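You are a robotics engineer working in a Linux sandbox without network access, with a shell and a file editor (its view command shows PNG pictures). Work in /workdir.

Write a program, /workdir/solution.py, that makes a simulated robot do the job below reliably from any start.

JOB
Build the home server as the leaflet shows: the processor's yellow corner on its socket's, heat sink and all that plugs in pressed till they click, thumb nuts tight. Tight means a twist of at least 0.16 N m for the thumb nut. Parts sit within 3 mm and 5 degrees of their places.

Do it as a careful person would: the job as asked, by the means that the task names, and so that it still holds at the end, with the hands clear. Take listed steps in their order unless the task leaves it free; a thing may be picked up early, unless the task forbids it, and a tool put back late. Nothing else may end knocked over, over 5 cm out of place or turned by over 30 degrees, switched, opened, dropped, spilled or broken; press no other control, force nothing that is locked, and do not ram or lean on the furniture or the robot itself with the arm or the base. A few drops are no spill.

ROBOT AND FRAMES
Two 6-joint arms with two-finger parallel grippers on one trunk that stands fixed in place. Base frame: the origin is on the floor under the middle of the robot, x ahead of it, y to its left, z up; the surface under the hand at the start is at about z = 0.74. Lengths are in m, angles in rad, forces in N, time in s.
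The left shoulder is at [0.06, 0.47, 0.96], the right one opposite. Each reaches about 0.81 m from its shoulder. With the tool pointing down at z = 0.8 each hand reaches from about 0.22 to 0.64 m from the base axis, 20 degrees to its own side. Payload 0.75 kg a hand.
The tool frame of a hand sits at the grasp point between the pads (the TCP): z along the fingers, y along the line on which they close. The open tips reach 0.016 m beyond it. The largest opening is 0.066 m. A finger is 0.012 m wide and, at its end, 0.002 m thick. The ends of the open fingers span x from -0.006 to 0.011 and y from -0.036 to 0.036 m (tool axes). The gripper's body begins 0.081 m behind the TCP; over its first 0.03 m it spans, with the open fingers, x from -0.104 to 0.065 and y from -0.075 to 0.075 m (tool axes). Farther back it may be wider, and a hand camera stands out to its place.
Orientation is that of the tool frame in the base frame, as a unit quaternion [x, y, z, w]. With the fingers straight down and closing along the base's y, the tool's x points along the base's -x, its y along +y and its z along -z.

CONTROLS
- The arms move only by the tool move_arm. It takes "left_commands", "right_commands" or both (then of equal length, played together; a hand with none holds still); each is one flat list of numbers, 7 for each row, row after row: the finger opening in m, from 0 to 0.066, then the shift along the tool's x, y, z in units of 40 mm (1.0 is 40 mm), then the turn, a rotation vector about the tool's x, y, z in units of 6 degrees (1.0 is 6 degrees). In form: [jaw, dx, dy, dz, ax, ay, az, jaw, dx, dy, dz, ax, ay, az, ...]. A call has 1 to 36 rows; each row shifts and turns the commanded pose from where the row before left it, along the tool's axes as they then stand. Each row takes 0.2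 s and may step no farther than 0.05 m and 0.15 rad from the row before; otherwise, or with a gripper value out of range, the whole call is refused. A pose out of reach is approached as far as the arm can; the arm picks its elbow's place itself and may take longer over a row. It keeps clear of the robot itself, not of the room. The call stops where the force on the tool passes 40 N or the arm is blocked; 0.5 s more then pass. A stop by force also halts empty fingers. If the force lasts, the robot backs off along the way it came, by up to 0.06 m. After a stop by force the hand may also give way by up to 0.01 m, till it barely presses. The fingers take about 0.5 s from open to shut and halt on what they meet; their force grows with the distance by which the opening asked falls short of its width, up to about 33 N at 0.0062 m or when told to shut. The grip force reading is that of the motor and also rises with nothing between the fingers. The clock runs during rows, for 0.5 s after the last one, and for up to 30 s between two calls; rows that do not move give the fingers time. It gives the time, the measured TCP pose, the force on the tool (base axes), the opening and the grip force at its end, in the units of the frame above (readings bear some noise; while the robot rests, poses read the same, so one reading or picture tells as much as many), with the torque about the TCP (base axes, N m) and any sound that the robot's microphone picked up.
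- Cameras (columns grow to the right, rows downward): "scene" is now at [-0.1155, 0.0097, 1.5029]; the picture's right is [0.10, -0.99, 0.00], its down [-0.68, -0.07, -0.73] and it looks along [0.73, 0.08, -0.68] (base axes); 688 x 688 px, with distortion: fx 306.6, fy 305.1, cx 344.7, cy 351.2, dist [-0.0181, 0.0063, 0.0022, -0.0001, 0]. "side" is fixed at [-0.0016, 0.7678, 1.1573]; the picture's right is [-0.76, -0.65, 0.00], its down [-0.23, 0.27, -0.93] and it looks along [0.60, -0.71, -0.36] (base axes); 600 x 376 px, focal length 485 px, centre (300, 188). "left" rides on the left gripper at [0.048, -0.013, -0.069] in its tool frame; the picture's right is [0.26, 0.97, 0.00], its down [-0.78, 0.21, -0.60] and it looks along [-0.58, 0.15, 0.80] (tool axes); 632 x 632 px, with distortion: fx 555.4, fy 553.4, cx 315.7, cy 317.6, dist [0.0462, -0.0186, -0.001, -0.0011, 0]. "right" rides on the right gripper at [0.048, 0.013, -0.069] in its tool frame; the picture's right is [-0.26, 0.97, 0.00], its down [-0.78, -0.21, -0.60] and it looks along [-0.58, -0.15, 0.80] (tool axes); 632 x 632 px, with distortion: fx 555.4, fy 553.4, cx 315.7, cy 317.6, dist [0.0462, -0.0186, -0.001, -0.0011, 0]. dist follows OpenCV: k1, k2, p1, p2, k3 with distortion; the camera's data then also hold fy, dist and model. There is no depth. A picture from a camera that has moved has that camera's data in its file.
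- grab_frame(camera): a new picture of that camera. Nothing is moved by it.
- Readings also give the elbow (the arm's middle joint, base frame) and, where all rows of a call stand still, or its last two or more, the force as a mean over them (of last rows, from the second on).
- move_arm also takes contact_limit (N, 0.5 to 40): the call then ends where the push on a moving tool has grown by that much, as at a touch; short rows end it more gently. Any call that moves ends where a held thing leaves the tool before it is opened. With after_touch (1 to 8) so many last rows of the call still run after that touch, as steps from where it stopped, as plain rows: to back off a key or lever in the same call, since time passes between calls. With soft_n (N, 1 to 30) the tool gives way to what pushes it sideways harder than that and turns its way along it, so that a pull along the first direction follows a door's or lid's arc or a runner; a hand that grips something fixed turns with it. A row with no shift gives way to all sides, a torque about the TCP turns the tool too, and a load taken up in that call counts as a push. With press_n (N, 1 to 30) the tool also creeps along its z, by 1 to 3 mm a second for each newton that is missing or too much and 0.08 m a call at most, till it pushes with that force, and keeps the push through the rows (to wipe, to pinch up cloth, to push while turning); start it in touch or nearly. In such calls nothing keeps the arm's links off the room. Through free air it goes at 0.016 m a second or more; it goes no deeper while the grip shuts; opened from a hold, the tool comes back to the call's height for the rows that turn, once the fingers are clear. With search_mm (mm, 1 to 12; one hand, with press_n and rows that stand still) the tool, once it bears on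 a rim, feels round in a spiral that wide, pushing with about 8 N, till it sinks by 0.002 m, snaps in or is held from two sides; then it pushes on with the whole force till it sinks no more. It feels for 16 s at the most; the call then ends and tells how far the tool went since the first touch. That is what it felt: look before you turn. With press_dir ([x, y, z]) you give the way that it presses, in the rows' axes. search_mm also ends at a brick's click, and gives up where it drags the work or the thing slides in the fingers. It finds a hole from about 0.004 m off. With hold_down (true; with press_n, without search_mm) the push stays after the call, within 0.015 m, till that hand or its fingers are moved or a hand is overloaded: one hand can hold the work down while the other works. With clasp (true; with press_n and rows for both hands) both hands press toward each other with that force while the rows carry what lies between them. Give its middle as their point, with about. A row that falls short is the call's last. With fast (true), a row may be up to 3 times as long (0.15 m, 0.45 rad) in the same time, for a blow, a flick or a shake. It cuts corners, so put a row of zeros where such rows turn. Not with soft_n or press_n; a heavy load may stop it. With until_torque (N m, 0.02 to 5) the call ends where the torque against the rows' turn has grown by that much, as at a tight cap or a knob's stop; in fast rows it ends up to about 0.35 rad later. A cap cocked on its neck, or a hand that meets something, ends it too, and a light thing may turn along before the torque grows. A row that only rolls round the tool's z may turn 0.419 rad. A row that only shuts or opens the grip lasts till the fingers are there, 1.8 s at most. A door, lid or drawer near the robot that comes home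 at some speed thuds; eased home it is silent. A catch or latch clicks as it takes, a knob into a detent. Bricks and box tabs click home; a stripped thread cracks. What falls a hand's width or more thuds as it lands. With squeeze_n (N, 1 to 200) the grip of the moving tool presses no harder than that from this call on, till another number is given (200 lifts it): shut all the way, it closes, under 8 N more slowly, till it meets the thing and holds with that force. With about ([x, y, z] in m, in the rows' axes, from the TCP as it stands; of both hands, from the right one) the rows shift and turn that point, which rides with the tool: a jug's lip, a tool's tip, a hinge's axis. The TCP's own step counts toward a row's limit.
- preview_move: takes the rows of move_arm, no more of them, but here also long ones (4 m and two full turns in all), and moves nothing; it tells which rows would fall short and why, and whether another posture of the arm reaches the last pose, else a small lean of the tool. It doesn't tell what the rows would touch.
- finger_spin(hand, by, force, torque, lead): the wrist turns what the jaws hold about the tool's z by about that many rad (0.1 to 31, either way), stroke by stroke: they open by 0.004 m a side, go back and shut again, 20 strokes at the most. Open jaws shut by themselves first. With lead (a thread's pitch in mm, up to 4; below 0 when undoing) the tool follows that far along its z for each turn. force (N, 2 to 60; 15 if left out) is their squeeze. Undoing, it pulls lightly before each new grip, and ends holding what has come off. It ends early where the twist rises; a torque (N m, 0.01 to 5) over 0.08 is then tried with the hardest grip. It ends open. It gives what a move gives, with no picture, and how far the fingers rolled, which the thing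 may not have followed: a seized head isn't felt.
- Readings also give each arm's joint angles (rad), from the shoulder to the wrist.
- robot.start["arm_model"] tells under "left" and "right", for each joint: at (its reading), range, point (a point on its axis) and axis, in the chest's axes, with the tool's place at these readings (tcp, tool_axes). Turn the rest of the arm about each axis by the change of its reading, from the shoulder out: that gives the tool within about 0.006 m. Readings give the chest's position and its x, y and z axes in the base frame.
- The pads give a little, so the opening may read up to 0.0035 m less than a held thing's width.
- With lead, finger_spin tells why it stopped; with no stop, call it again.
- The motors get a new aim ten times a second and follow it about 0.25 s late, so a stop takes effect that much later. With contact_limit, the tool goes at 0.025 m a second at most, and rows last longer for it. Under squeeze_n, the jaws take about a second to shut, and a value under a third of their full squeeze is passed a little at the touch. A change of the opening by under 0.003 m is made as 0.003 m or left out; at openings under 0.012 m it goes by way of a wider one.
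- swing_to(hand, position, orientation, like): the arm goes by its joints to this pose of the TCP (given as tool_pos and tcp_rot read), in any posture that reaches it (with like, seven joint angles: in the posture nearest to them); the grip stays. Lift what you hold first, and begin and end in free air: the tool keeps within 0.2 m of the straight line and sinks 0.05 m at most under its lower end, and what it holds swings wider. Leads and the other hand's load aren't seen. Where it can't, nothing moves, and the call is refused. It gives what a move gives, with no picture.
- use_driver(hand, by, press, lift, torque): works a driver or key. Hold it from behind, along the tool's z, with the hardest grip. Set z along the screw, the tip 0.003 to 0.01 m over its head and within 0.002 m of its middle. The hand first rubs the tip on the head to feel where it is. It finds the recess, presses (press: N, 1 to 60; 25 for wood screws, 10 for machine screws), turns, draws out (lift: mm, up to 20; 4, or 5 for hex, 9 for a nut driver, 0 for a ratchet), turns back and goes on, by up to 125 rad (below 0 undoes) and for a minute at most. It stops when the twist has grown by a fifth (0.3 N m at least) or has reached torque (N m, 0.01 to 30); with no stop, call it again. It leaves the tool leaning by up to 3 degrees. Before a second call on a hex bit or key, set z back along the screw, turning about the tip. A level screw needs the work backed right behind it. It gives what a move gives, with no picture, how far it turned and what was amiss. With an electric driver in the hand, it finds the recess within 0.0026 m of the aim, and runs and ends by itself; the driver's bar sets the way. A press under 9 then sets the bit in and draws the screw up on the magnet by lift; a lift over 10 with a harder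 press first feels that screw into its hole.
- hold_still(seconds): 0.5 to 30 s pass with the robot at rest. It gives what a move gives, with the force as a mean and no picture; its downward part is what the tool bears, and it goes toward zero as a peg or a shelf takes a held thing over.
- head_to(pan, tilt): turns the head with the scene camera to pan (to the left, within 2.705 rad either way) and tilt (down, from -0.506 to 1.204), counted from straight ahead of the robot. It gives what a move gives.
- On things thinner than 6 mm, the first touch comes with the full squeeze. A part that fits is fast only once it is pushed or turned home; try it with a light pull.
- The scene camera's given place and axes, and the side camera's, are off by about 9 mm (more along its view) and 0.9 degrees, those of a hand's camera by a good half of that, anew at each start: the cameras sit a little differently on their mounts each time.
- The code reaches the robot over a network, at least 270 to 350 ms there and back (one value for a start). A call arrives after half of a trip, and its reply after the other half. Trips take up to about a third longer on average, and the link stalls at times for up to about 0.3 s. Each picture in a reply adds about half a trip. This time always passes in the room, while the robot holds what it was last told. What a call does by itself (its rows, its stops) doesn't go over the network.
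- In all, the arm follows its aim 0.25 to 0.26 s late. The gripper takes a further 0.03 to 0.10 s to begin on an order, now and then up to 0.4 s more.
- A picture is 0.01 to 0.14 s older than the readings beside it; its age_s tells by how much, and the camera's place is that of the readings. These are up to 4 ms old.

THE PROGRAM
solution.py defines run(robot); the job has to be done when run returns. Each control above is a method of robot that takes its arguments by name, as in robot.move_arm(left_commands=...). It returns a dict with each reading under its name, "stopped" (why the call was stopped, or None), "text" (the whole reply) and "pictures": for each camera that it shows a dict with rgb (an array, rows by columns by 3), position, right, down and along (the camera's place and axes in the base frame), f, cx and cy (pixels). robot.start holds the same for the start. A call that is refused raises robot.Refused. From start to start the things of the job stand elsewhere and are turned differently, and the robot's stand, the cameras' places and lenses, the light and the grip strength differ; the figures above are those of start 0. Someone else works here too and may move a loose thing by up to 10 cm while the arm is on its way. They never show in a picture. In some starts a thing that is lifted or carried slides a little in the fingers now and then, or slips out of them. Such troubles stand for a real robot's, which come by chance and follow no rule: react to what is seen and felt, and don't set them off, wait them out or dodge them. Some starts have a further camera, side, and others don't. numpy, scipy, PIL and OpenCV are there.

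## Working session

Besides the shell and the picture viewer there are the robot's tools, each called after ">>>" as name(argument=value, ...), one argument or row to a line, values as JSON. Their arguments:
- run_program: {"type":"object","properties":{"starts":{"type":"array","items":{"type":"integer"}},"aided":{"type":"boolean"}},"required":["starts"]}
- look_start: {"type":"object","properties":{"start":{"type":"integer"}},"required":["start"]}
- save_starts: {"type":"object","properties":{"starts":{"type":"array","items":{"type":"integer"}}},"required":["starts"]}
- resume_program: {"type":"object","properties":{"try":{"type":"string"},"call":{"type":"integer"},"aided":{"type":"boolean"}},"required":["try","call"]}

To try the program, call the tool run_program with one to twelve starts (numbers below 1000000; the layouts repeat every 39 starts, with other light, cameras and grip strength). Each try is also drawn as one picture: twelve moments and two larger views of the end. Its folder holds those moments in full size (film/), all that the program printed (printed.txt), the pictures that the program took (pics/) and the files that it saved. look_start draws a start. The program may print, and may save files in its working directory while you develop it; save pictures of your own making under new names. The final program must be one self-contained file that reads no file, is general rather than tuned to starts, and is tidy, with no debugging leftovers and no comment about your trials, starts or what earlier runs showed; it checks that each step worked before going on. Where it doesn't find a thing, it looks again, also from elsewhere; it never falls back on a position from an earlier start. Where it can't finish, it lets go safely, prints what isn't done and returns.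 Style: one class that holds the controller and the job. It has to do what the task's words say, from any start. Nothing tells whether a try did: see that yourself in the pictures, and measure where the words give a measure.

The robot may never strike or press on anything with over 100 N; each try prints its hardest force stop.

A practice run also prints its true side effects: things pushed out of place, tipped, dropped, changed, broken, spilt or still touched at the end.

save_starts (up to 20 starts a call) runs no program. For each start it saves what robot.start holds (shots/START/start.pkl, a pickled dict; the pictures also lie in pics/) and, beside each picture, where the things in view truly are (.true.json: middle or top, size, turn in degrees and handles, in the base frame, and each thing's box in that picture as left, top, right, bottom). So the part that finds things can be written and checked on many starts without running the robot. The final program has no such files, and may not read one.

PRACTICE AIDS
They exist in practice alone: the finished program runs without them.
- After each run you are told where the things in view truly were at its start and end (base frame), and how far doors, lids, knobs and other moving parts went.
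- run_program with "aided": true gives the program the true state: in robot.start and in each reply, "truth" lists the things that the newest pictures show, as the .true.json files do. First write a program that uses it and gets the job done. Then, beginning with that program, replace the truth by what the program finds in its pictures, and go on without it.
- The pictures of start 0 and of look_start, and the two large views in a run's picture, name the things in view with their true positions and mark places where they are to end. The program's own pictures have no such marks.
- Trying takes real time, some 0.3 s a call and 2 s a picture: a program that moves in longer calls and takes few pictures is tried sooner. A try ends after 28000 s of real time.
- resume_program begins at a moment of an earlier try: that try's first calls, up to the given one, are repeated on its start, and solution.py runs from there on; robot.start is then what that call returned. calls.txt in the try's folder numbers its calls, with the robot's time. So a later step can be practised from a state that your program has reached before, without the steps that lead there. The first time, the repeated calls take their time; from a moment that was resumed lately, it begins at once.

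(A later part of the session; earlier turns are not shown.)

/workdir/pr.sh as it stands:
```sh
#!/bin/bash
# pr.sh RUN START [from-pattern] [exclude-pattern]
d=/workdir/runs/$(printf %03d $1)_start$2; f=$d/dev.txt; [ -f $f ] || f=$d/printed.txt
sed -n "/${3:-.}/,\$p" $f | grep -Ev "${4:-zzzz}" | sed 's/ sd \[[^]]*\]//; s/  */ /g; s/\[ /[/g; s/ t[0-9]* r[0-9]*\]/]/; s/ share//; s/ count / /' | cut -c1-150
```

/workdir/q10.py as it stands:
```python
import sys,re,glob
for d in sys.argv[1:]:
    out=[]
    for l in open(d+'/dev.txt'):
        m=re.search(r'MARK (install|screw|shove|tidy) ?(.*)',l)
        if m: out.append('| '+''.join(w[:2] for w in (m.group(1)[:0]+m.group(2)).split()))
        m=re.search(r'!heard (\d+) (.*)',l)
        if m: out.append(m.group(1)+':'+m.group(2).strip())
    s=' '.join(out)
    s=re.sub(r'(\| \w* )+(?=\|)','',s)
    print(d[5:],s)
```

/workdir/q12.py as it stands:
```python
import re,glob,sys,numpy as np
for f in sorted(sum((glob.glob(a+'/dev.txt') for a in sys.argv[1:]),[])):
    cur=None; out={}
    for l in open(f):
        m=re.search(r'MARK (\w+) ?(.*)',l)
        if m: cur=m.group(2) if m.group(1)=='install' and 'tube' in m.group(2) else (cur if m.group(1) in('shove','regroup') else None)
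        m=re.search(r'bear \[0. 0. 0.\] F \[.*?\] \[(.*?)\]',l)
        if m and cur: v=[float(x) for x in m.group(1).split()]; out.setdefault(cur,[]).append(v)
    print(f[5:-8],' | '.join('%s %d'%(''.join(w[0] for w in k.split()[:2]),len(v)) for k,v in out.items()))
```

```bash
cd /workdir && ./pr.sh 43 212 | awk '/^\[79[0-9]\]/{f=1} f{print} /^\[83[0-9]\]/{exit}' | cut -c1-140 | head -50; echo ------; ./pr.sh 43 247 | awk '/^\[42[0-9]\]/{f=1} f{print} /^\[44[0-9]\]/{exit}' | head -40; echo -----;  ./pr.sh 43 247 | awk '/^\[53[0-9]\]/{f=1} f{print} /^\[55[0-9]\]/{exit}' | head -40
```

```text
[791] settle 2 [0.9 0.9 -3.7 -0.5 -0.4 0.1] -> [-0.5 0.0 0.4 -0.5 -0.3 0.1]
[792] bear [0. 0. 0.] F [-1.9 -2.7 2.1] [-0.2 -0.1 6.2 -0.4 0.4 -0.1] gap 23.1
[793] bear [1.5 0. -3. ] F [-2. -2.1 8.6] [-0.2 -0.0 6.2 -0.4 0.4 -0.0] gap 23.0
[795] MARK screw near right thumb nut
[796] roll jaw 37 to -2.80 q6 -2.796 Mz -0.08 gap 37.1 
[797] settle 1 [-1.0 -1.8 -4.5 -0.6 -0.3 -0.0] -> [-0.8 -0.8 -0.8 -0.0 -0.6 -0.1]
[797] haul right pull [-0. -0.] F [-2.5 -5.5 1.8] gap 37.1 at [280.0 -84.6 884.3]
[799] roll jaw 0 to 2.80 q6 2.780 Mz 0.15 gap 23.1 
[800] roll jaw 37 to -2.80 q6 -2.791 Mz -0.10 gap 37.1 
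[801] settle 1 [-1.5 -0.9 -0.5 0.0 -0.5 0.0] -> [-0.3 -0.3 -0.7 0.2 -0.8 -0.4]
[802] roll jaw 0 to 2.80 q6 2.777 Mz 0.17 gap 23.0 
[803] roll jaw 37 to -2.80 q6 -2.800 Mz -0.08 gap 37.1 
[803] settle 0 [-0.6 -0.2 -0.5 0.4 -1.0 0.0] -> [-0.6 -0.2 -0.5 0.4 -1.0 0.0]
[804] roll jaw 0 to 2.80 q6 2.784 Mz 0.16 gap 23.1 
[805] roll jaw 37 to -2.80 q6 -2.796 Mz -0.04 gap 37.1 
[805] settle 0 [-1.3 -0.1 -0.5 0.4 -0.8 0.0] -> [-1.3 -0.1 -0.5 0.4 -0.8 0.0]
[806] roll jaw 0 to 2.80 q6 2.786 Mz 0.13 gap 23.1 
[807] roll jaw 37 to -2.80 q6 -2.800 Mz -0.11 gap 37.1 
[808] settle 1 [-1.4 -1.1 -0.3 0.1 -0.7 0.0] -> [-1.0 -0.5 -0.2 0.4 -0.9 -0.2]
[809] roll jaw 0 to 2.80 q6 2.784 Mz 0.17 gap 23.1 
[810] roll jaw 37 to -2.80 q6 -2.794 Mz -0.05 gap 37.1 
[810] settle 0 [-0.4 -0.5 -0.2 0.5 -1.1 0.0] -> [-0.4 -0.5 -0.2 0.5 -1.1 0.0]
[811] roll jaw 0 to 2.80 q6 2.786 Mz 0.16 gap 23.0 
[812] roll jaw 37 to -2.80 q6 -2.796 Mz -0.04 gap 37.1 
[813] settle 1 [-1.3 -0.3 0.1 0.4 -1.0 0.0] -> [-0.1 -1.1 -0.1 0.2 -1.4 -0.1]
 !call 814 move_arm stopped in row 34 (right hand): the held thing left the tool; the commanded pose is now the measured one
[814] roll jaw 0 to 2.80 q6 2.758 Mz -0.07 gap 0.0 stop
[816] pic 161 left chassis 0.46 212 move [3.3 -3.4 -0.3 -0.0 0.1 1.5]
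[821] settle 5 [-1.4 -19.3 -3.7 -2.2 -0.1 -0.0] -> [0.3 0.7 -0.3 -0.1 -0.1 -0.2]
[821] haul right pull [-0. -0.] F [3.6 5.8 -1.9] gap 37.1 at [277.5 -90.9 883.8]
[823] roll jaw 37 to -0.54 q6 -0.543 Mz -0.08 gap 37.1 
[828] settle 5 [1.1 6.2 -0.1 0.2 -0.3 0.0] -> [-0.5 -1.8 0.2 0.3 0.4 0.1]
[828] haul right pull [-0. -0.] F [-1.1 -3.3 0. ] gap 37.1 at [278.1 -90.2 883.3]
[830] roll jaw 37 to -0.34 q6 -0.347 Mz 0.06 gap 37.1 
------
[421] settle 2 [4.4 -5.2 -6.4 1.3 1.4 1.3] -> [1.1 0.1 0.9 -0.2 0.1 -0.1]
[422] pic 85 left chassis 0.84 194 move [0.1 0.1 0.2 -0.0 0.0 0.0]
[423] pic 86 right chassis 0.68 221 move [-0.1 -0.1 0.2 0.0 -0.0 0.0]
[423] pic 86 right grey drive 0.73 110 move [-0.4 0.1 -0.0 -0.0 0.2 0.2]
[423] pic 86 right grey drive 0.73 110 move [-0.4 0.1 -0.1 -0.0 0.2 0.2]
[423] pic 86 right grey drive 0.73 110 move [-0.4 0.1 -0.1 -0.0 0.2 0.2]
[426] settle 3 [1.1 -0.0 -2.0 -0.4 0.1 -0.3] -> [0.1 1.5 -0.5 -0.5 0.1 -0.1]
[427] bear [0. 0. 0.] F [0.7 -1.7 3.1] [1.8 0.8 31.6 0.2 0.3 -0.2] gap 5.9
[428] bear [-0. -0. -4.] F [-8. 10.5 0.6] [-0.2 -0.8 28.9 -0.1 0.6 0.5] gap 5.9
[429] bear [2. 0. -4.] F [-5. 6.4 -1.6] [-0.3 -2.3 22.5 -0.4 0.7 0.8] gap 5.9
[430] bear [-0. -0. -3.] F [9.9 -13.1 6. ] [-0.6 -1.7 5.6 0.1 0.6 0.3] gap 5.9
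[431] bear [-0. -0. -10.] F [6.6 -10. 12. ] [-0.5 -1.5 2.3 -0.1 0.1 0.1] gap 5.9
[432] bear [-0. -0. -18.] F [9.8 -13.4 20.4] [-0.3 -1.0 2.3 0.2 -0.2 0.2] gap 5.9
 !heard 433 snap
[433] bear [-0. -0. -25.] F [14.2 -19.8 26.2] [0.1 -0.1 1.7 0.5 -0.5 0.0] gap 5.9
 !call 434 move_arm stopped in row 3 (left hand): the force on the tool passed its limit at 40 N (the readings are from after the stop); the commanded
[434] bear [-0. -0. -28.] F [16.4 -22.4 29.1] [0.9 0.3 1.5 0.8 -0.7 -0.2] gap 5.9
[438] pic 87 right chassis 0.68 228 move [-0.2 -0.3 0.2 0.0 -0.0 0.1]
[438] pic 87 right grey drive 0.92 145 move [0.4 -0.2 -0.5 -0.1 0.1 0.3]
[438] SITS grey drive True [0.4 -0.2 1.0 -0.1 0.1 0.3]
[438] MARK install blue drive
[438] GRIP left blue drive merit 1.63 [0.0 3.0 99.0] tilt 0
[438] GRIP left blue drive merit 0.89 [0.0 2.3 99.3] tilt 8
[440] pic 88 left parts tray 0.63 109 move [0.1 -0.8 -0.1 -0.0 0.0 0.1]
-----
[533] settle 4 [0.4 -0.9 -3.7 0.4 0.6 -0.2] -> [1.0 -0.7 0.4 0.6 0.7 0.3]
[534] bear [0. 0. 0.] F [12. -11.6 -0.8] [1.0 0.5 28.1 0.8 -1.1 -0.3] gap 5.9
[535] bear [-0. -0. -4.] F [-10.4 9.1 -0.8] [-0.2 -0.3 20.7 -0.3 -0.1 -0.4] gap 5.9
[536] bear [-0. -0. -3.] F [-4.1 3.1 2. ] [-0.2 -0.3 3.8 -0.8 0.4 -0.6] gap 5.9
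[537] bear [-0. -0. -10.] F [-6.8 5.6 10.7] [-0.5 0.0 1.4 -0.9 0.5 -0.6] gap 5.9
 !heard 538 snap
[538] bear [-0. -0. -18.] F [7.7 -8.4 13.1] [0.6 -0.7 0.2 -0.4 -0.4 -0.5] gap 5.9
[539] bear [-0. -0. -23.] F [3.6 -4.8 14.7] [0.4 -0.4 0.3 -0.2 -0.4 -0.6] gap 5.9
 !heard 540 pop
 !heard 541 snap
[543] pic 108 right chassis 0.70 275 move [-0.3 0.1 0.5 0.0 0.0 0.0]
[543] pic 108 right red drive 0.85 147 move [-0.2 -0.0 -0.5 -0.1 -0.2 -0.4]
[543] SITS red drive True [-0.2 -0.0 -0.2 -0.1 -0.2 -0.4]
[543] MARK install far left spacer tube
[543] MARK shove chassis
[545] HOLD chassis 4 of 4 left [-102.2 82.1 62.2] tilt 40 right [102.2 82.1 62.2] tilt 40 goal [398.0 -7.0] -90.0
[547] pic 109 left chassis 0.51 109 move [0.5 -0.2 -0.0 -0.0 -0.0 -0.1]
[548] settle 1 [1.1 -17.2 -14.9 -0.6 -1.3 0.4] -> [-0.5 0.0 -0.1 0.0 0.5 0.0]
[549] settle 0 [0.8 -0.8 -0.7 -0.0 0.2 0.0] -> [0.8 -0.8 -0.7 -0.0 0.2 0.0]
[551] pic 110 right chassis 0.63 197 move [0.8 0.9 1.1 0.0 0.0 -0.1]
```

```bash
cd /workdir && for d in runs/043_*; do echo $d $(grep TWIST $d/dev.txt | awk '{printf "%s ", $5}'); done; python3 q12.py runs/043* | tail -15; python3 q10.py runs/043* | tail -15
```

```text
runs/043_start177 0.29 0.34 0.34 0.41
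runs/043_start212 0.26 0.36 0.24 0.32 0.30 0.16 0.07 0.46
runs/043_start233 0.50 0.25 0.27 0.04 0.24 0.06 0.39 0.27 0.11 0.15 0.28
runs/043_start243 0.39 0.47 0.54 0.44
runs/043_start244 0.45 0.03 0.15 0.03 0.41 0.31 0.33
runs/043_start246 0.09 0.09 0.24 0.13 0.18 0.29 0.42 0.46 0.43
runs/043_start247 0.44 0.07 -0.01 0.09 0.23 0.06 0.39 0.48 0.07 0.23 0.07 0.47
runs/043_start249 0.09 0.21 0.00 0.41 -0.02 0.13 0.13 0.42 0.14 0.02 0.37 0.42
runs/043_start251 0.09 0.08 0.20 0.07 0.44 0.16 0.40 0.17 0.13 0.02 0.38 0.20 0.11 0.19 0.33
runs/043_start255 0.52 0.28 0.11 0.26 0.49 0.48
runs/043_start261 0.10 0.36 0.38 0.37 0.13 0.13 0.43
runs/043_start262 0.50 0.35 0.46 0.49
043_start177 fl 1 | nl 1 | fr 1 | nr 1
043_start212 fl 1 | nl 2 | fr 2 | nr 1
043_start233 fl 1 | nl 1 | fr 1 | nr 1
043_start243 fl 1 | nl 1 | fr 2 | nr 1
043_start244 fl 1 | nl 1 | fr 1 | nr 1
043_start246 fl 2 | nl 1 | fr 1 | nr 1
043_start247 fl 1 | nl 2 | fr 2 | nr 1
043_start249 fl 1 | nl 2 | fr 1 | nr 2
043_start251 fl 1 | nl 1 | fr 2 | nr 2
043_start255 fl 1 | nl 3 | fr 2 | nr 2
043_start261 fl 2 | nl 3 | fr 1 | nr 3
043_start262 fl 1 | nl 2 | fr 3 | nr 3
043_start177 | hesi 109:snap | fimemo 135:snap | sememo 165:snap | coca 198:snap | neca 227:snap | bost 276:snap | grdr 306:snap | bldr 336:snap | yedr 363:snap | redr 397:snap | cotr
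043_start212 | hesi 144:snap | fimemo 180:snap | sememo 224:snap | coca 248:snap | neca 279:snap | bost 312:snap | grdr 365:snap | bldr 409:snap | yedr 443:snap | redr 477:snap | patr
043_start233 | hesi 178:snap | fimemo 219:snap | sememo 248:snap | coca 272:snap | neca 320:snap | bost 351:snap | grdr 385:snap | bldr 437:snap | yedr 469:snap | redr 503:snap | patr
043_start243 | hesi 154:snap | fimemo 187:snap | sememo 212:snap | coca 246:snap | neca 279:snap | bost 329:snap | grdr 359:snap | bldr 386:snap | yedr 411:snap | redr 441:snap | cotr
043_start244 | hesi 212:snap | fimemo 241:snap | sememo 266:snap | coca 312:snap | neca 343:snap | bost 373:snap | grdr 404:snap | bldr 436:snap | yedr 472:snap | redr 508:snap | patr
043_start246 | hesi 142:snap | fimemo 173:snap | sememo 212:snap | coca 258:snap | neca 290:snap | bost 341:snap | grdr 372:snap | bldr 414:snap | yedr 442:snap | redr 479:snap | cotr
043_start247 | hesi 200:snap | fimemo 230:snap | sememo 259:snap | coca 288:snap | neca 318:snap | bost 388:snap | grdr 433:snap | bldr 466:snap | yedr 505:snap | redr 538:snap 540:pop 541:snap | patr
043_start249 | hesi 249:snap | fimemo 281:snap | sememo 307:snap | coca 337:snap | neca 371:snap | bost 402:snap | grdr 443:snap | bldr 480:snap | yedr 513:snap | redr 543:snap | patr
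043_start251 | hesi 160:snap | fimemo 192:snap | sememo 220:snap | coca 253:snap | neca 284:snap | bost 326:snap | grdr 369:snap | bldr 401:snap | yedr 442:snap | redr 469:snap | patr
043_start255 | hesi 128:snap | fimemo 161:snap | sememo 192:snap | coca 258:snap | neca 288:snap | bost 341:snap | grdr 391:snap | bldr 423:snap | yedr 456:snap | redr 487:snap | cotr
043_start261 | hesi 224:snap | fimemo 254:snap | sememo 277:snap | coca 307:snap | neca 332:snap | bost 366:snap | grdr 401:snap | bldr 452:snap | yedr 476:snap | redr 505:snap | patr
043_start262 | hesi 114:snap | fimemo 141:snap | sememo 168:snap | coca 218:snap | neca 261:snap | bost 290:snap | grdr 319:snap | bldr 349:snap | yedr 386:snap | redr 423:snap | cotr
```

View /workdir/runs/043_start212/film.png

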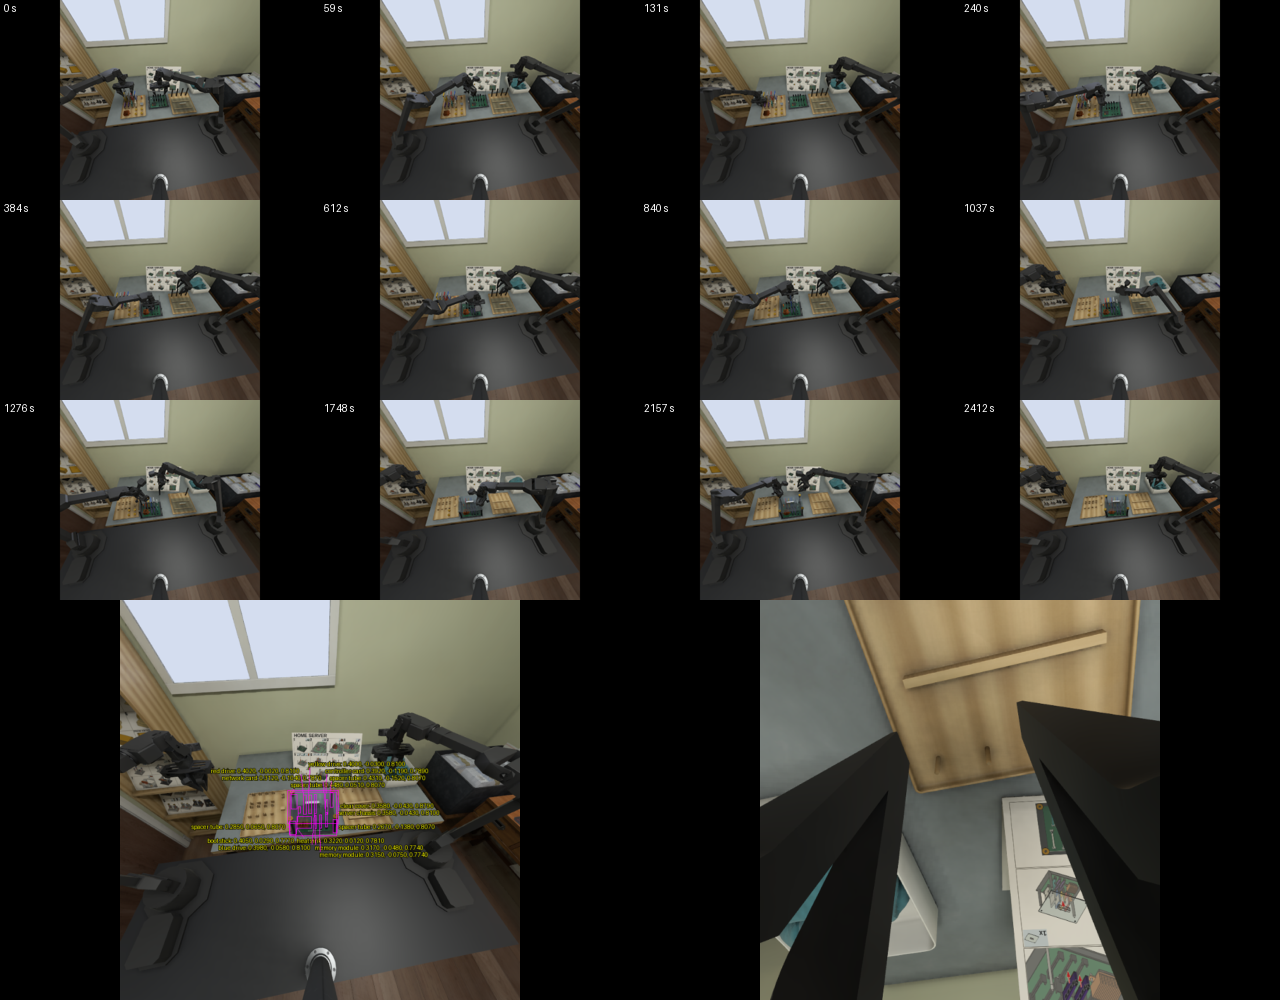

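```bash
cd /workdir && for d in runs/03[5-9]_* runs/04*; do f=$d/printed.txt; [ -f $f ] && grep -H -E "Trouble|HUNT|thud|Stopped|left the tool" $f | sed 's#runs/##; s#/printed.txt##' | cut -c1-130; done | grep -v "HUNT 12 clear" | head -120
```

```text
035_start6:   !call 165 move_arm stopped in row 22 (left hand): the held thing left the tool; the commanded pose is now the measur
035_start6:   !heard 165 thud, thud, thud
035_start6:Trouble: the left hand was stopped on its way
035_start6:Trouble: the processor is not to be found
035_start6:Trouble: the processor is not to be found
035_start6:Trouble: the processor is not to be found
035_start6:Trouble: the processor is not to be found
035_start6:Stopped: the processor could not be fitted. Not done: processor, heat sink, first memory module, second memory module, 
037_start102:Trouble: the far left thumb nut is not on its post
037_start106:Stopped: the clear cover is not to be found. Not done: processor, heat sink, first memory module, second memory modul
038_start127:Trouble: the boot stick does not go in
038_start127:Trouble: the near left spacer tube does not go in
038_start129:Trouble: the processor does not sit in its place
038_start129:Trouble: the clear cover does not sit in its place
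038_start129:Trouble: the far right thumb nut is not on its post
038_start129:Trouble: the far right thumb nut is not to be found
038_start129:Trouble: the far right thumb nut is not to be found
038_start129:Trouble: the far right thumb nut is not to be found
038_start129:Trouble: the far right thumb nut is not to be found
038_start129:Stopped: the far right thumb nut could not be fitted. Not done: far right thumb nut, near right thumb nut, near left 
038_start145:Trouble: the processor does not sit in its place
038_start145:Trouble: the boot stick does not go in
039_start123:   !call 802 move_arm stopped in row 8 (right hand): the held thing left the tool; the commanded pose is now the meas
039_start123:Trouble: the near right thumb nut does not go in
039_start130:Trouble: the blue drive has not clicked
039_start132:Trouble: the far left spacer tube does not sit in its place
039_start132:Trouble: the left hand has no good grip on the far right thumb nut
039_start132:Trouble: the left hand has no good grip on the far right thumb nut
039_start132:Trouble: the left hand has no good grip on the far right thumb nut
039_start132:Trouble: the left hand has no good grip on the far right thumb nut
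039_start132:Trouble: the left hand has no good grip on the far right thumb nut
039_start132:Stopped: the far right thumb nut could not be fitted. Not done: far right thumb nut, near right thumb nut, near left 
039_start135:Trouble: the processor does not sit in its place
039_start135:Trouble: the processor does not sit in its place
039_start135:Trouble: the blue drive has not clicked
039_start135:Trouble: the blue drive has not clicked
039_start135:Trouble: the blue drive has not clicked
039_start135:Trouble: the near right spacer tube does not sit in its place
039_start135:Trouble: the left hand has no good grip on the far right thumb nut
039_start135:Trouble: the left hand has no good grip on the far right thumb nut
039_start135:Trouble: the left hand has no good grip on the far right thumb nut
039_start135:Trouble: the left hand has no good grip on the far right thumb nut
039_start135:Trouble: the left hand has no good grip on the far right thumb nut
039_start135:Stopped: the far right thumb nut could not be fitted. Not done: far right thumb nut, near right thumb nut, near left 
039_start142:   !call 500 move_arm stopped in row 7 (right hand): the held thing left the tool; the commanded pose is now the meas
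039_start142:Trouble: the far left spacer tube has slipped out of the fingers
039_start142:   !call 914 move_arm stopped in row 34 (left hand): the held thing left the tool; the commanded pose is now the meas
039_start144:Trouble: the grey drive has not clicked
039_start144:Trouble: the yellow drive has not clicked
039_start144:Trouble: the right hand cannot reach that far
039_start144:Trouble: the right hand cannot reach that far
039_start144:Trouble: the right hand has no clear way
039_start144:Trouble: the right hand has no clear way
039_start144:Trouble: the right hand has no clear way
039_start144:Stopped: the near left spacer tube could not be fitted. Not done: near left spacer tube, far right spacer tube, near 
039_start153:Trouble: the boot stick has not clicked
039_start153:Trouble: the fingers missed the boot stick
039_start153:[406 t894 r765] HUNT 83 boot stick True [ -87.3  -41.7    1.2   -2.3   -5.8 -174.1]
039_start153:Trouble: the fingers do not get round the boot stick
039_start153:Trouble: the fingers do not get round the boot stick
039_start153:Trouble: the left hand has no good grip on the boot stick
039_start153:Stopped: the boot stick could not be fitted. Not done: boot stick, grey drive, blue drive, yellow drive, red drive, f
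040_start156:   !heard 678 thud
040_start156:Trouble: the far right thumb nut is not on its post
040_start156:   !call 698 move_arm stopped in row 2 (right hand): the held thing left the tool; the commanded pose is now the meas
040_start156:Trouble: the far right thumb nut is not to be found
040_start156:Trouble: the far right thumb nut is not to be found
040_start156:Trouble: the far right thumb nut is not to be found
040_start156:Trouble: the far right thumb nut is not to be found
040_start156:Trouble: the far right thumb nut is not to be found
040_start156:Trouble: the far right thumb nut is not to be found
040_start156:Stopped: the far right thumb nut could not be fitted. Not done: far right thumb nut, near right thumb nut, near left 
040_start159:   !call 813 move_arm stopped in row 8 (left hand): the held thing left the tool; the commanded pose is now the measu
040_start159:Trouble: the left hand was stopped on its way
040_start160:Trouble: the cover tray cannot be taken hold of
040_start160:Trouble: the cover tray cannot be taken hold of
040_start160:Trouble: the cover tray cannot be taken hold of
040_start160:Trouble: the cover tray cannot be taken hold of
040_start160:Trouble: the cover tray cannot be taken hold of
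040_start160:Trouble: the cover tray cannot be taken hold of
040_start160:Trouble: the cover tray cannot be taken hold of
040_start160:Stopped: the processor could not be fitted. Not done: processor, heat sink, first memory module, second memory module
040_start171:Trouble: the fingers do not get round the parts tray
040_start174:   !call 505 move_arm stopped in row 6 (right hand): the held thing left the tool; the commanded pose is now the meas
040_start174:Trouble: the right hand was stopped on its way
040_start183:Trouble: the far right spacer tube does not go in
040_start183:Trouble: the fingers do not get round the parts tray
040_start183:Trouble: the fingers do not get round the parts tray
040_start183:Trouble: the fingers do not get round the parts tray
040_start183:Trouble: the fingers do not get round the parts tray
041_start167:Trouble: the clear cover is not where it was
041_start170:Trouble: the grey drive has not clicked
041_start177:Trouble: the heat sink has not clicked
041_start177:Trouble: the heat sink has not clicked
041_start177:Trouble: the heat sink has not clicked
041_start177:Trouble: the heat sink has not clicked
041_start177:Trouble: the heat sink has not clicked
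041_start177:Trouble: the heat sink has not clicked
041_start177:Trouble: the heat sink has not clicked
041_start177:Stopped: the heat sink could not be fitted. Not done: heat sink, first memory module, second memory module, controlle
041_start185:   !call 636 move_arm stopped in row 6 (left hand): the held thing left the tool; the commanded pose is now the measu
041_start185:Trouble: the left hand was stopped on its way
041_start185:Trouble: the fingers missed the far right thumb nut
041_start185:Trouble: the left hand has no good grip on the far right thumb nut
041_start185:Trouble: the left hand has no good grip on the far right thumb nut
041_start185:Trouble: the left hand has no good grip on the far right thumb nut
041_start185:Trouble: the left hand has no good grip on the far right thumb nut
041_start185:Trouble: the left hand has no good grip on the far right thumb nut
041_start185:Stopped: the far right thumb nut could not be fitted. Not done: far right thumb nut, near right thumb nut, near left 
041_start186:Trouble: the processor does not sit in its place
042_start177:Trouble: the far right spacer tube does not go in
042_start177:Trouble: the far right spacer tube does not go in
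042_start177:Trouble: the far right spacer tube does not go in
042_start177:Trouble: the far right spacer tube does not go in
042_start177:Trouble: the far right spacer tube does not go in
042_start177:Trouble: the far right spacer tube does not go in
042_start177:Trouble: the far right spacer tube does not go in
042_start177:Trouble: the far right spacer tube does not go in
042_start177:Trouble: the far right spacer tube does not go in
042_start177:Stopped: the far right spacer tube could not be fitted. Not done: far right spacer tube, near right spacer tube, clea
```

```bash
cd /workdir && for d in runs/042* runs/043*; do f=$d/printed.txt; [ -f $f ] && grep -H -E "Trouble|HUNT|thud|Stopped|left the tool" $f | sed 's#runs/##; s#/printed.txt##' | cut -c1-120; done | grep -v "HUNT 12 clear" | uniq -c | head -60; echo; ./pr.sh 35 6 | awk '/^\[15[5-9]\]/{f=1} f{print} /^\[17[0-9]\]/{exit}' | head -20; echo; ./pr.sh 42 212 | awk '/^\[90[5-9]\]/{f=1} f{print} /^\[92[0-9]\]/{exit}' | head -30
```

```text
      9 042_start177:Trouble: the far right spacer tube does not go in
      1 042_start177:Stopped: the far right spacer tube could not be fitted. Not done: far right spacer tube, near right spacer 
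      1 042_start185:   !call 372 move_arm stopped in row 6 (left hand): the held thing left the tool; the commanded pose is now
      1 042_start185:Trouble: the left hand was stopped on its way
      1 042_start185:Trouble: the clear cover is not where it was
      1 042_start208:Trouble: the processor does not sit in its place
      5 042_start212:Trouble: the left hand has no clear way
      1 042_start212:   !call 918 move_arm stopped in row 9 (left hand): the held thing left the tool; the commanded pose is now
      1 042_start212:   !heard 918 thud
      1 042_start212:Trouble: the left hand was stopped on its way
      8 042_start212:Trouble: the near left thumb nut is not to be found
      1 042_start212:Stopped: the near left thumb nut could not be fitted. Not done: near left thumb nut, far left thumb nut.
      1 042_start230:Trouble: the left hand cannot reach that far
      1 043_start212:   !call 814 move_arm stopped in row 34 (right hand): the held thing left the tool; the commanded pose is n
      1 043_start243:Trouble: the processor does not sit in its place
      1 043_start249:Trouble: the clear cover is not where it was
      1 043_start249:[1241 t2728 r2448] HUNT 197 chassis True [ 5.9 22.6  0.0  0.0  0.0 -5.1]
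      1 043_start251:Trouble: the processor does not sit in its place
      1 043_start262:Trouble: the clear cover is not where it was

[155] settle 1 [0.8 -5.1 -22.5 -0.2 -0.5 -1.1] -> [-1.1 -0.2 -0.7 -0.1 -0.7 0.1]
[161] settle 5 [-0.1 0.8 -6.2 0.0 -0.2 0.2] -> [-1.7 1.2 -0.7 -0.1 0.1 0.1]
[164] pic 25 left processor 0.31 25 move [0.4 0.5 0.5 -0.2 -0.3 -0.6]
[164] pic 25 left processor 0.34 27 move [0.2 0.4 1.3 0.4 -0.4 -0.9]
[164] INHAND [4.3 0.0 16.6 0.0 179.9 0.0]
 !call 165 move_arm stopped in row 22 (left hand): the held thing left the tool; the commanded pose is now the measured one
 !heard 165 thud, thud, thud
Trouble: the left hand was stopped on its way
[165] REGROUP processor
[165] MARK regroup
[172] pic 26 scene chassis 0.83 953 move [-0.0 -0.1 0.0 -0.1 0.0 -0.0]

[905] roll jaw 0 to 0.17 q6 0.140 Mz 0.41 gap 22.9 
[905] TWIST 0.29 near right thumb nut
[908] pic 173 left chassis 0.44 187 move [-0.1 -0.1 -0.1 -0.0 0.0 -0.0]
[908] pic 173 left near right thumb nut 0.79 80 move [-0.1 -0.3 -0.7 0.1 0.0 -0.0]
[908] SITS near right thumb nut True [-0.1 -0.2 -0.7 0.1 0.0 -0.0]
[908] MARK install near left thumb nut
[908] GRIP left near left thumb nut merit 0.94 [0.0 0.0 19.0] tilt 0
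[909] GRIP left near left thumb nut merit 0.94 [0.0 0.0 19.0] tilt 0
[911] pic 174 left parts tray 0.54 111 move [0.5 -0.5 0.2 0.1 -0.0 -0.3]
[911] pic 174 left near left thumb nut 0.54 51 move [0.1 0.2 -0.1 -0.0 0.0 0.0]
[911] pic 174 left near left thumb nut 0.54 51 move [0.1 0.2 -0.1 -0.0 -0.0 0.0]
[913] settle 2 [0.3 -0.7 -30.6 0.2 -0.1 -0.7] -> [0.3 -0.4 2.1 0.4 -0.1 -0.3]
[915] settle 1 [0.7 1.7 -4.0 -0.1 0.0 0.5] -> [0.3 0.2 0.1 -0.5 0.1 0.2]
 !call 918 move_arm stopped in row 9 (left hand): the held thing left the tool; the commanded pose is now the measured one
 !heard 918 thud
Trouble: the left hand was stopped on its way
[918] REGROUP near left thumb nut
[918] MARK regroup
[924] pic 175 scene chassis 0.43 312 move [-0.4 0.8 0.2 0.0 0.1 -0.2]
```

```bash
cd /workdir && cat tools.py q1.py t54.py ed.py
```

```text
import numpy as np, cv2, json, pickle, glob, os
def load(png):
    p=json.load(open(png[:-4]+'.json'))
    p['rgb']=cv2.imread(png)[:,:,::-1].copy()
    return p
def camT(p):
    Rm=np.c_[p['right'],p['down'],p['along']]
    u,_,vt=np.linalg.svd(Rm)
    T=np.eye(4); T[:3,:3]=u@vt; T[:3,3]=p['position']; return T
def proj(p,P,T=None):
    T=camT(p) if T is None else T
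    Q=(np.asarray(P,float)-T[:3,3])@T[:3,:3]
    x=Q[...,0]/Q[...,2]; y=Q[...,1]/Q[...,2]
    k1,k2,p1,p2,k3=p.get('dist',[0]*5)
    r2=x*x+y*y; s=1+r2*(k1+r2*(k2+r2*k3))
    xd=x*s+2*p1*x*y+p2*(r2+2*x*x); yd=y*s+p1*(r2+2*y*y)+2*p2*x*y
    return np.stack([p['f']*xd+p['cx'],p.get('fy',p['f'])*yd+p['cy']],-1)
def rays(p,uv):
    K=np.array([[p['f'],0,p['cx']],[0,p.get('fy',p['f']),p['cy']],[0,0,1]])
    n=cv2.undistortPoints(np.asarray(uv,float).reshape(-1,1,2),K,np.array(p.get('dist',[0]*5),float)).reshape(-1,2)
    return np.c_[n,np.ones(len(n))]
def onplane(p,uv,z,T=None):
    T=camT(p) if T is None else T
    d=rays(p,uv)@T[:3,:3].T
    return T[:3,3]+d*((z-T[2,3])/d[:,2])[:,None]
def top(p,z,x0,x1,y0,y1,res,T=None):
    xs=np.arange(x1,x0,-res); ys=np.arange(y1,y0,-res)
    X,Y=np.meshgrid(xs,ys,indexing='ij')
    uv=proj(p,np.stack([X,Y,np.full_like(X,z)],-1),T).astype(np.float32)
    return cv2.remap(p['rgb'],uv[...,0],uv[...,1],cv2.INTER_CUBIC)
def save(name,rgb): cv2.imwrite('/workdir/v/'+name+'.png',np.ascontiguousarray(rgb[:,:,::-1]))
def grid(ims,n):
    h=max(i.shape[0] for i in ims); w=max(i.shape[1] for i in ims)
    ims=[np.pad(i,((0,h-i.shape[0]),(0,w-i.shape[1]),(0,0))) for i in ims]
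    while len(ims)%n: ims.append(np.zeros_like(ims[0]))
    return np.vstack([np.hstack(ims[i:i+n]) for i in range(0,len(ims),n)])
def rd(run): return glob.glob('/workdir/runs/%03d_start%s'%(run if isinstance(run,tuple) else (run,'*')))[0]
def ov(run,ns,k=0.7,per=3,name='a'): save(name,cv2.resize(grid([lab(cv2.imread(rd(run)+'/o%03d.jpg'%n)[:,:,::-1],n) for n in ns],per),None,fx=k,fy=k,interpolation=cv2.INTER_AREA))
def pk(run,n):
    pic,st,T=pickle.load(open(rd(run)+f'/p{n:03d}.pkl','rb'))
    if 'jpg' in pic:
        import core
        pic['rgb']=cv2.imdecode(pic['jpg'],1); st['cov']=st['cov'].astype(float); st['stand']=core.skin(core.STAND,15)
        if pic['hid'] is not None: pic['hidden']=cv2.imdecode(pic['hid'],0)
    return pic,st,T
def lab(im,t):
    im=im.copy(); cv2.putText(im,str(t),(5,22),0,0.7,(255,255,0),2); return im
def bright(im,g=0.7): return (255*(im/255.)**g).astype(np.uint8)
def crop(im,x,y,w,h,k,g=0.5):
    c=cv2.resize(bright(im[y:y+h,x:x+w],g),None,fx=k,fy=k,interpolation=cv2.INTER_CUBIC)
    for u in range((x+19)//20*20,x+w,20): cv2.putText(c,str(u),(int((u-x+.5)*k),10),0,0.35,(255,255,0)); cv2.line(c,(int((u-x+.5)*k),0),(int((u-x+.5)*k),14),(255,255,0))
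    for v in range((y+19)//20*20,y+h,20): cv2.putText(c,str(v),(0,int((v-y+.5)*k)),0,0.35,(255,255,0)); cv2.line(c,(0,int((v-y+.5)*k)),(14,int((v-y+.5)*k)),(255,255,0))
    return c
def plan(p,T,z,x0,x1,y0,y1,res=0.25,g=0.6,step=10):
    """view of plane z (mm, body frame; T = camera in body) with a mm grid"""
    xs=np.arange(x0,x1,res); ys=np.arange(y1,y0,-res)
    X,Y=np.meshgrid(xs,ys)
    uv=proj(p,np.stack([X,Y,np.full_like(X,z)],-1)/1000,T).astype(np.float32)
    im=bright(cv2.remap(p['rgb'],uv[...,0],uv[...,1],cv2.INTER_CUBIC),g)
    for x in range(int(np.ceil(x0/step))*step,int(x1),step):
        u=int(round((x-x0)/res)); cv2.putText(im,str(x),(u-8,10),0,0.33,(255,255,0))
        for y in range(int(np.ceil(y0/step))*step,int(y1),step):
            v=int(round((y1-y)/res)); cv2.drawMarker(im,(u,v),(255,0,0),0,3)
    for y in range(int(np.ceil(y0/step))*step,int(y1),step): cv2.putText(im,str(y),(0,int(round((y1-y)/res))+3),0,0.33,(255,255,0))
    return im
def restore(run,n):
    import core
    pic,st,T=pk(run,n); d=core.ServerBuilder.__new__(core.ServerBuilder); d.__dict__.update(st); d.cache={}
    return d,pic,T
def scatter(sets,title='',w=520,h=380):
    im=np.full((h,w,3),255,np.uint8); X=np.concatenate([s[0] for s in sets]); Y=np.concatenate([s[1] for s in sets])
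    x0,x1,y0,y1=X.min(),X.max()+1e-9,Y.min(),Y.max()+1e-9
    px=lambda x:int(45+(x-x0)/(x1-x0)*(w-60)); py=lambda y:int(h-25-(y-y0)/(y1-y0)*(h-50))
    for v in np.linspace(x0,x1,6): cv2.line(im,(px(v),0),(px(v),h),(220,)*3); cv2.putText(im,'%.3g'%v,(px(v)-15,h-8),0,0.4,(0,0,0))
    for v in np.linspace(y0,y1,6): cv2.line(im,(0,py(v)),(w,py(v)),(220,)*3); cv2.putText(im,'%.3g'%v,(2,py(v)),0,0.4,(0,0,0))
    for xs,ys,c in sets:
        for x,y in zip(xs,ys): cv2.circle(im,(px(x),py(y)),3,c,-1)
    cv2.putText(im,title,(w//2,15),0,0.5,(0,0,0)); return im
def overlay(p,f,g=0.6,k=1):
    import core
    im=cv2.resize(bright(p['rgb'],g),None,fx=k,fy=k,interpolation=cv2.INTER_CUBIC)
    if 'edges' in f:
        for (u,v),h in zip((core.pixels(p,core.carry(f['pose'],f['edges']['points']))+0.5)*k-0.5,f['hit']): cv2.circle(im,(int(u*16),int(v*16)),14,(0,255,255) if h>0.4 else (255,0,0),-1,cv2.LINE_AA,4)
    return im
def around(p,f,k=2,g=0.6,m=20,size=None):
    import core
    uv=core.pixels(p,core.carry(f['pose'],f['edges']['points'])); a=np.maximum(uv.min(0)-m,0).astype(int); b=(uv.max(0)+m).astype(int)
    if size: k=size/(b-a).max()
    return overlay(p,f,g,k)[int(a[1]*k):int(b[1]*k),int(a[0]*k):int(b[0]*k)]
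def wire(p,blocks,pose,k=4,g=0.6,m=15,size=None,color=(0,255,255)):
    import core, itertools
    segs=[]
    for b in blocks:
        if b['round']:
            c=(b['low']+b['high'])/2; r=(b['high']-b['low'])[0]/2; a=np.linspace(0,2*np.pi,25)
            for z in (b['low'][2],b['high'][2]): segs.append(np.c_[c[0]+r*np.cos(a),c[1]+r*np.sin(a),np.full(25,z)])
        else:
            C=np.array(list(itertools.product(*zip(b['low'],b['high']))))
            segs+=[np.linspace(C[i],C[j],5) for i in range(8) for j in range(i) if bin(i^j).count('1')==1]
    U=[core.pixels(p,core.carry(pose,s/1000)) for s in segs]; A=np.concatenate(U); h,w=p['rgb'].shape[:2]
    a=np.clip(A.min(0)-m,0,[w-40,h-40]).astype(int); b=np.clip(A.max(0)+m,a+30,[w,h]).astype(int)
    if size: k=size/(b-a).max()
    im=cv2.resize(bright(p['rgb'][a[1]:b[1],a[0]:b[0]],g),None,fx=k,fy=k,interpolation=cv2.INTER_CUBIC); raw=im.copy()
    for u in U: cv2.polylines(im,[(((u-a+0.5)*k-0.5)*16).astype(np.int32)],False,color,1,cv2.LINE_AA,4)
    return im,raw
import pickle,sys,numpy as np
np.set_printoptions(suppress=True,precision=3,linewidth=200)
run,start,a,b=sys.argv[1:5]
L=pickle.load(open(f'runs/{int(run):03d}_start{start}/log.pkl','rb'))
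off=int(sys.argv[5]) if len(sys.argv)>5 else 0
for n in range(int(a),int(b)+1):
    k,ar,r=L[n-1-off]
    sides=[s for s in('left','right') if s+'_commands' in ar]
    print(n,k,{x:y for x,y in ar.items() if 'commands' not in x},'t',r.get('t'),r.get('stopped'),r.get('heard'))
    for s in sides:
        c=np.array(ar[s+'_commands']).reshape(-1,7)
        print('   ',s,len(c),'rows jaw',c[0,0],'len mm',np.round(np.linalg.norm(c[:,1:4],axis=1)*40).astype(int).tolist(),'deg',np.round(np.linalg.norm(c[:,4:],axis=1)*6).astype(int).tolist())
        print('    pos',r[s+'_tool_pos'],'F',r[s+'_force'],'gap',r[s+'_finger_gap'],'grip',r[s+'_grip_force'])
import pickle,numpy as np,core
from core import *
np.set_printoptions(suppress=True,precision=3,linewidth=200)
st,n,_=pickle.load(open('runs/042_start212/c648.pkl','rb'))
d=ServerBuilder.__new__(ServerBuilder); d.__dict__.update(st); d.cache={}
print(d.where('chassis')[:3,3])
for s in SIDES: print(s,d.where(s)[:3,3],d.where(s)[:3,2],d.where(s)[:3,0],d.angles[s])
side='left'; room=d.clearance(side,d.in_way_of(side)); print(room(d.where(side)))
goal=frame((0.36,0.36,TABLE_Z+0.31),DOWN); end=d.solve(side,goal); start=d.where(side)
for height in (0, *np.arange(min(start[2, 3], goal[2, 3]) + 0.03, TABLE_Z + 0.4, 0.03)):
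    up, down = d.lifted(side, start, height), d.lifted(side, goal, height)[::-1]
    route = up + up[-1:] + down[:1] + down + [end]; rs=[]
    for a, b in itertools.pairwise([d.angles[side], *route]):
        count = int(np.abs((b - a) * [1, 1, 1, 0.5, 0.5, 0.25]).max() / 0.025) + 2
        for angles in np.linspace(a, b, count)[1:]:
            pose = forward(d.chain[side], angles + d.value[f"{side} joints"]); rs.append((room(pose),*pose[:3,3]))
    print('%.2f'%height,np.array(min(rs)))
print(d.route(side,goal,end)[0])
def sub(f,a,b,n=1):
    f=f if '.' in f else {'g':'src/10_geom.py','a':'src/20_arm.py','m':'src/30_models.py','v':'src/40_vision.py','c':'src/50_class.py','p':'src/60_parts.py'}[f]
    s=open(f).read(); assert s.count(a)>=1,(f,a); assert n==0 or s.count(a)==1,('many',a); open(f,'w').write(s.replace(a,b))
def redef(f,name,new):
    """replace the function/method called name"""
    import re
    f=f if '.' in f else {'g':'src/10_geom.py','a':'src/20_arm.py','m':'src/30_models.py','v':'src/40_vision.py','c':'src/50_class.py','p':'src/60_parts.py'}[f]
    L=open(f).read().split('\n'); i=[k for k,l in enumerate(L) if re.match(r'\s*def %s\('%name,l)]; assert len(i)==1,(name,i); i=i[0]
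    ind=len(L[i])-len(L[i].lstrip()); j=i+1
    while j<len(L) and (not L[j].strip() or len(L[j])-len(L[j].lstrip())>ind): j+=1
    while not L[j-1].strip(): j-=1
    L[i:j]=new.strip('\n').split('\n') if new.strip() else []
    if not new.strip():
        while i<len(L)-1 and not L[i].strip(): del L[i]
    open(f,'w').write('\n'.join(L))
```

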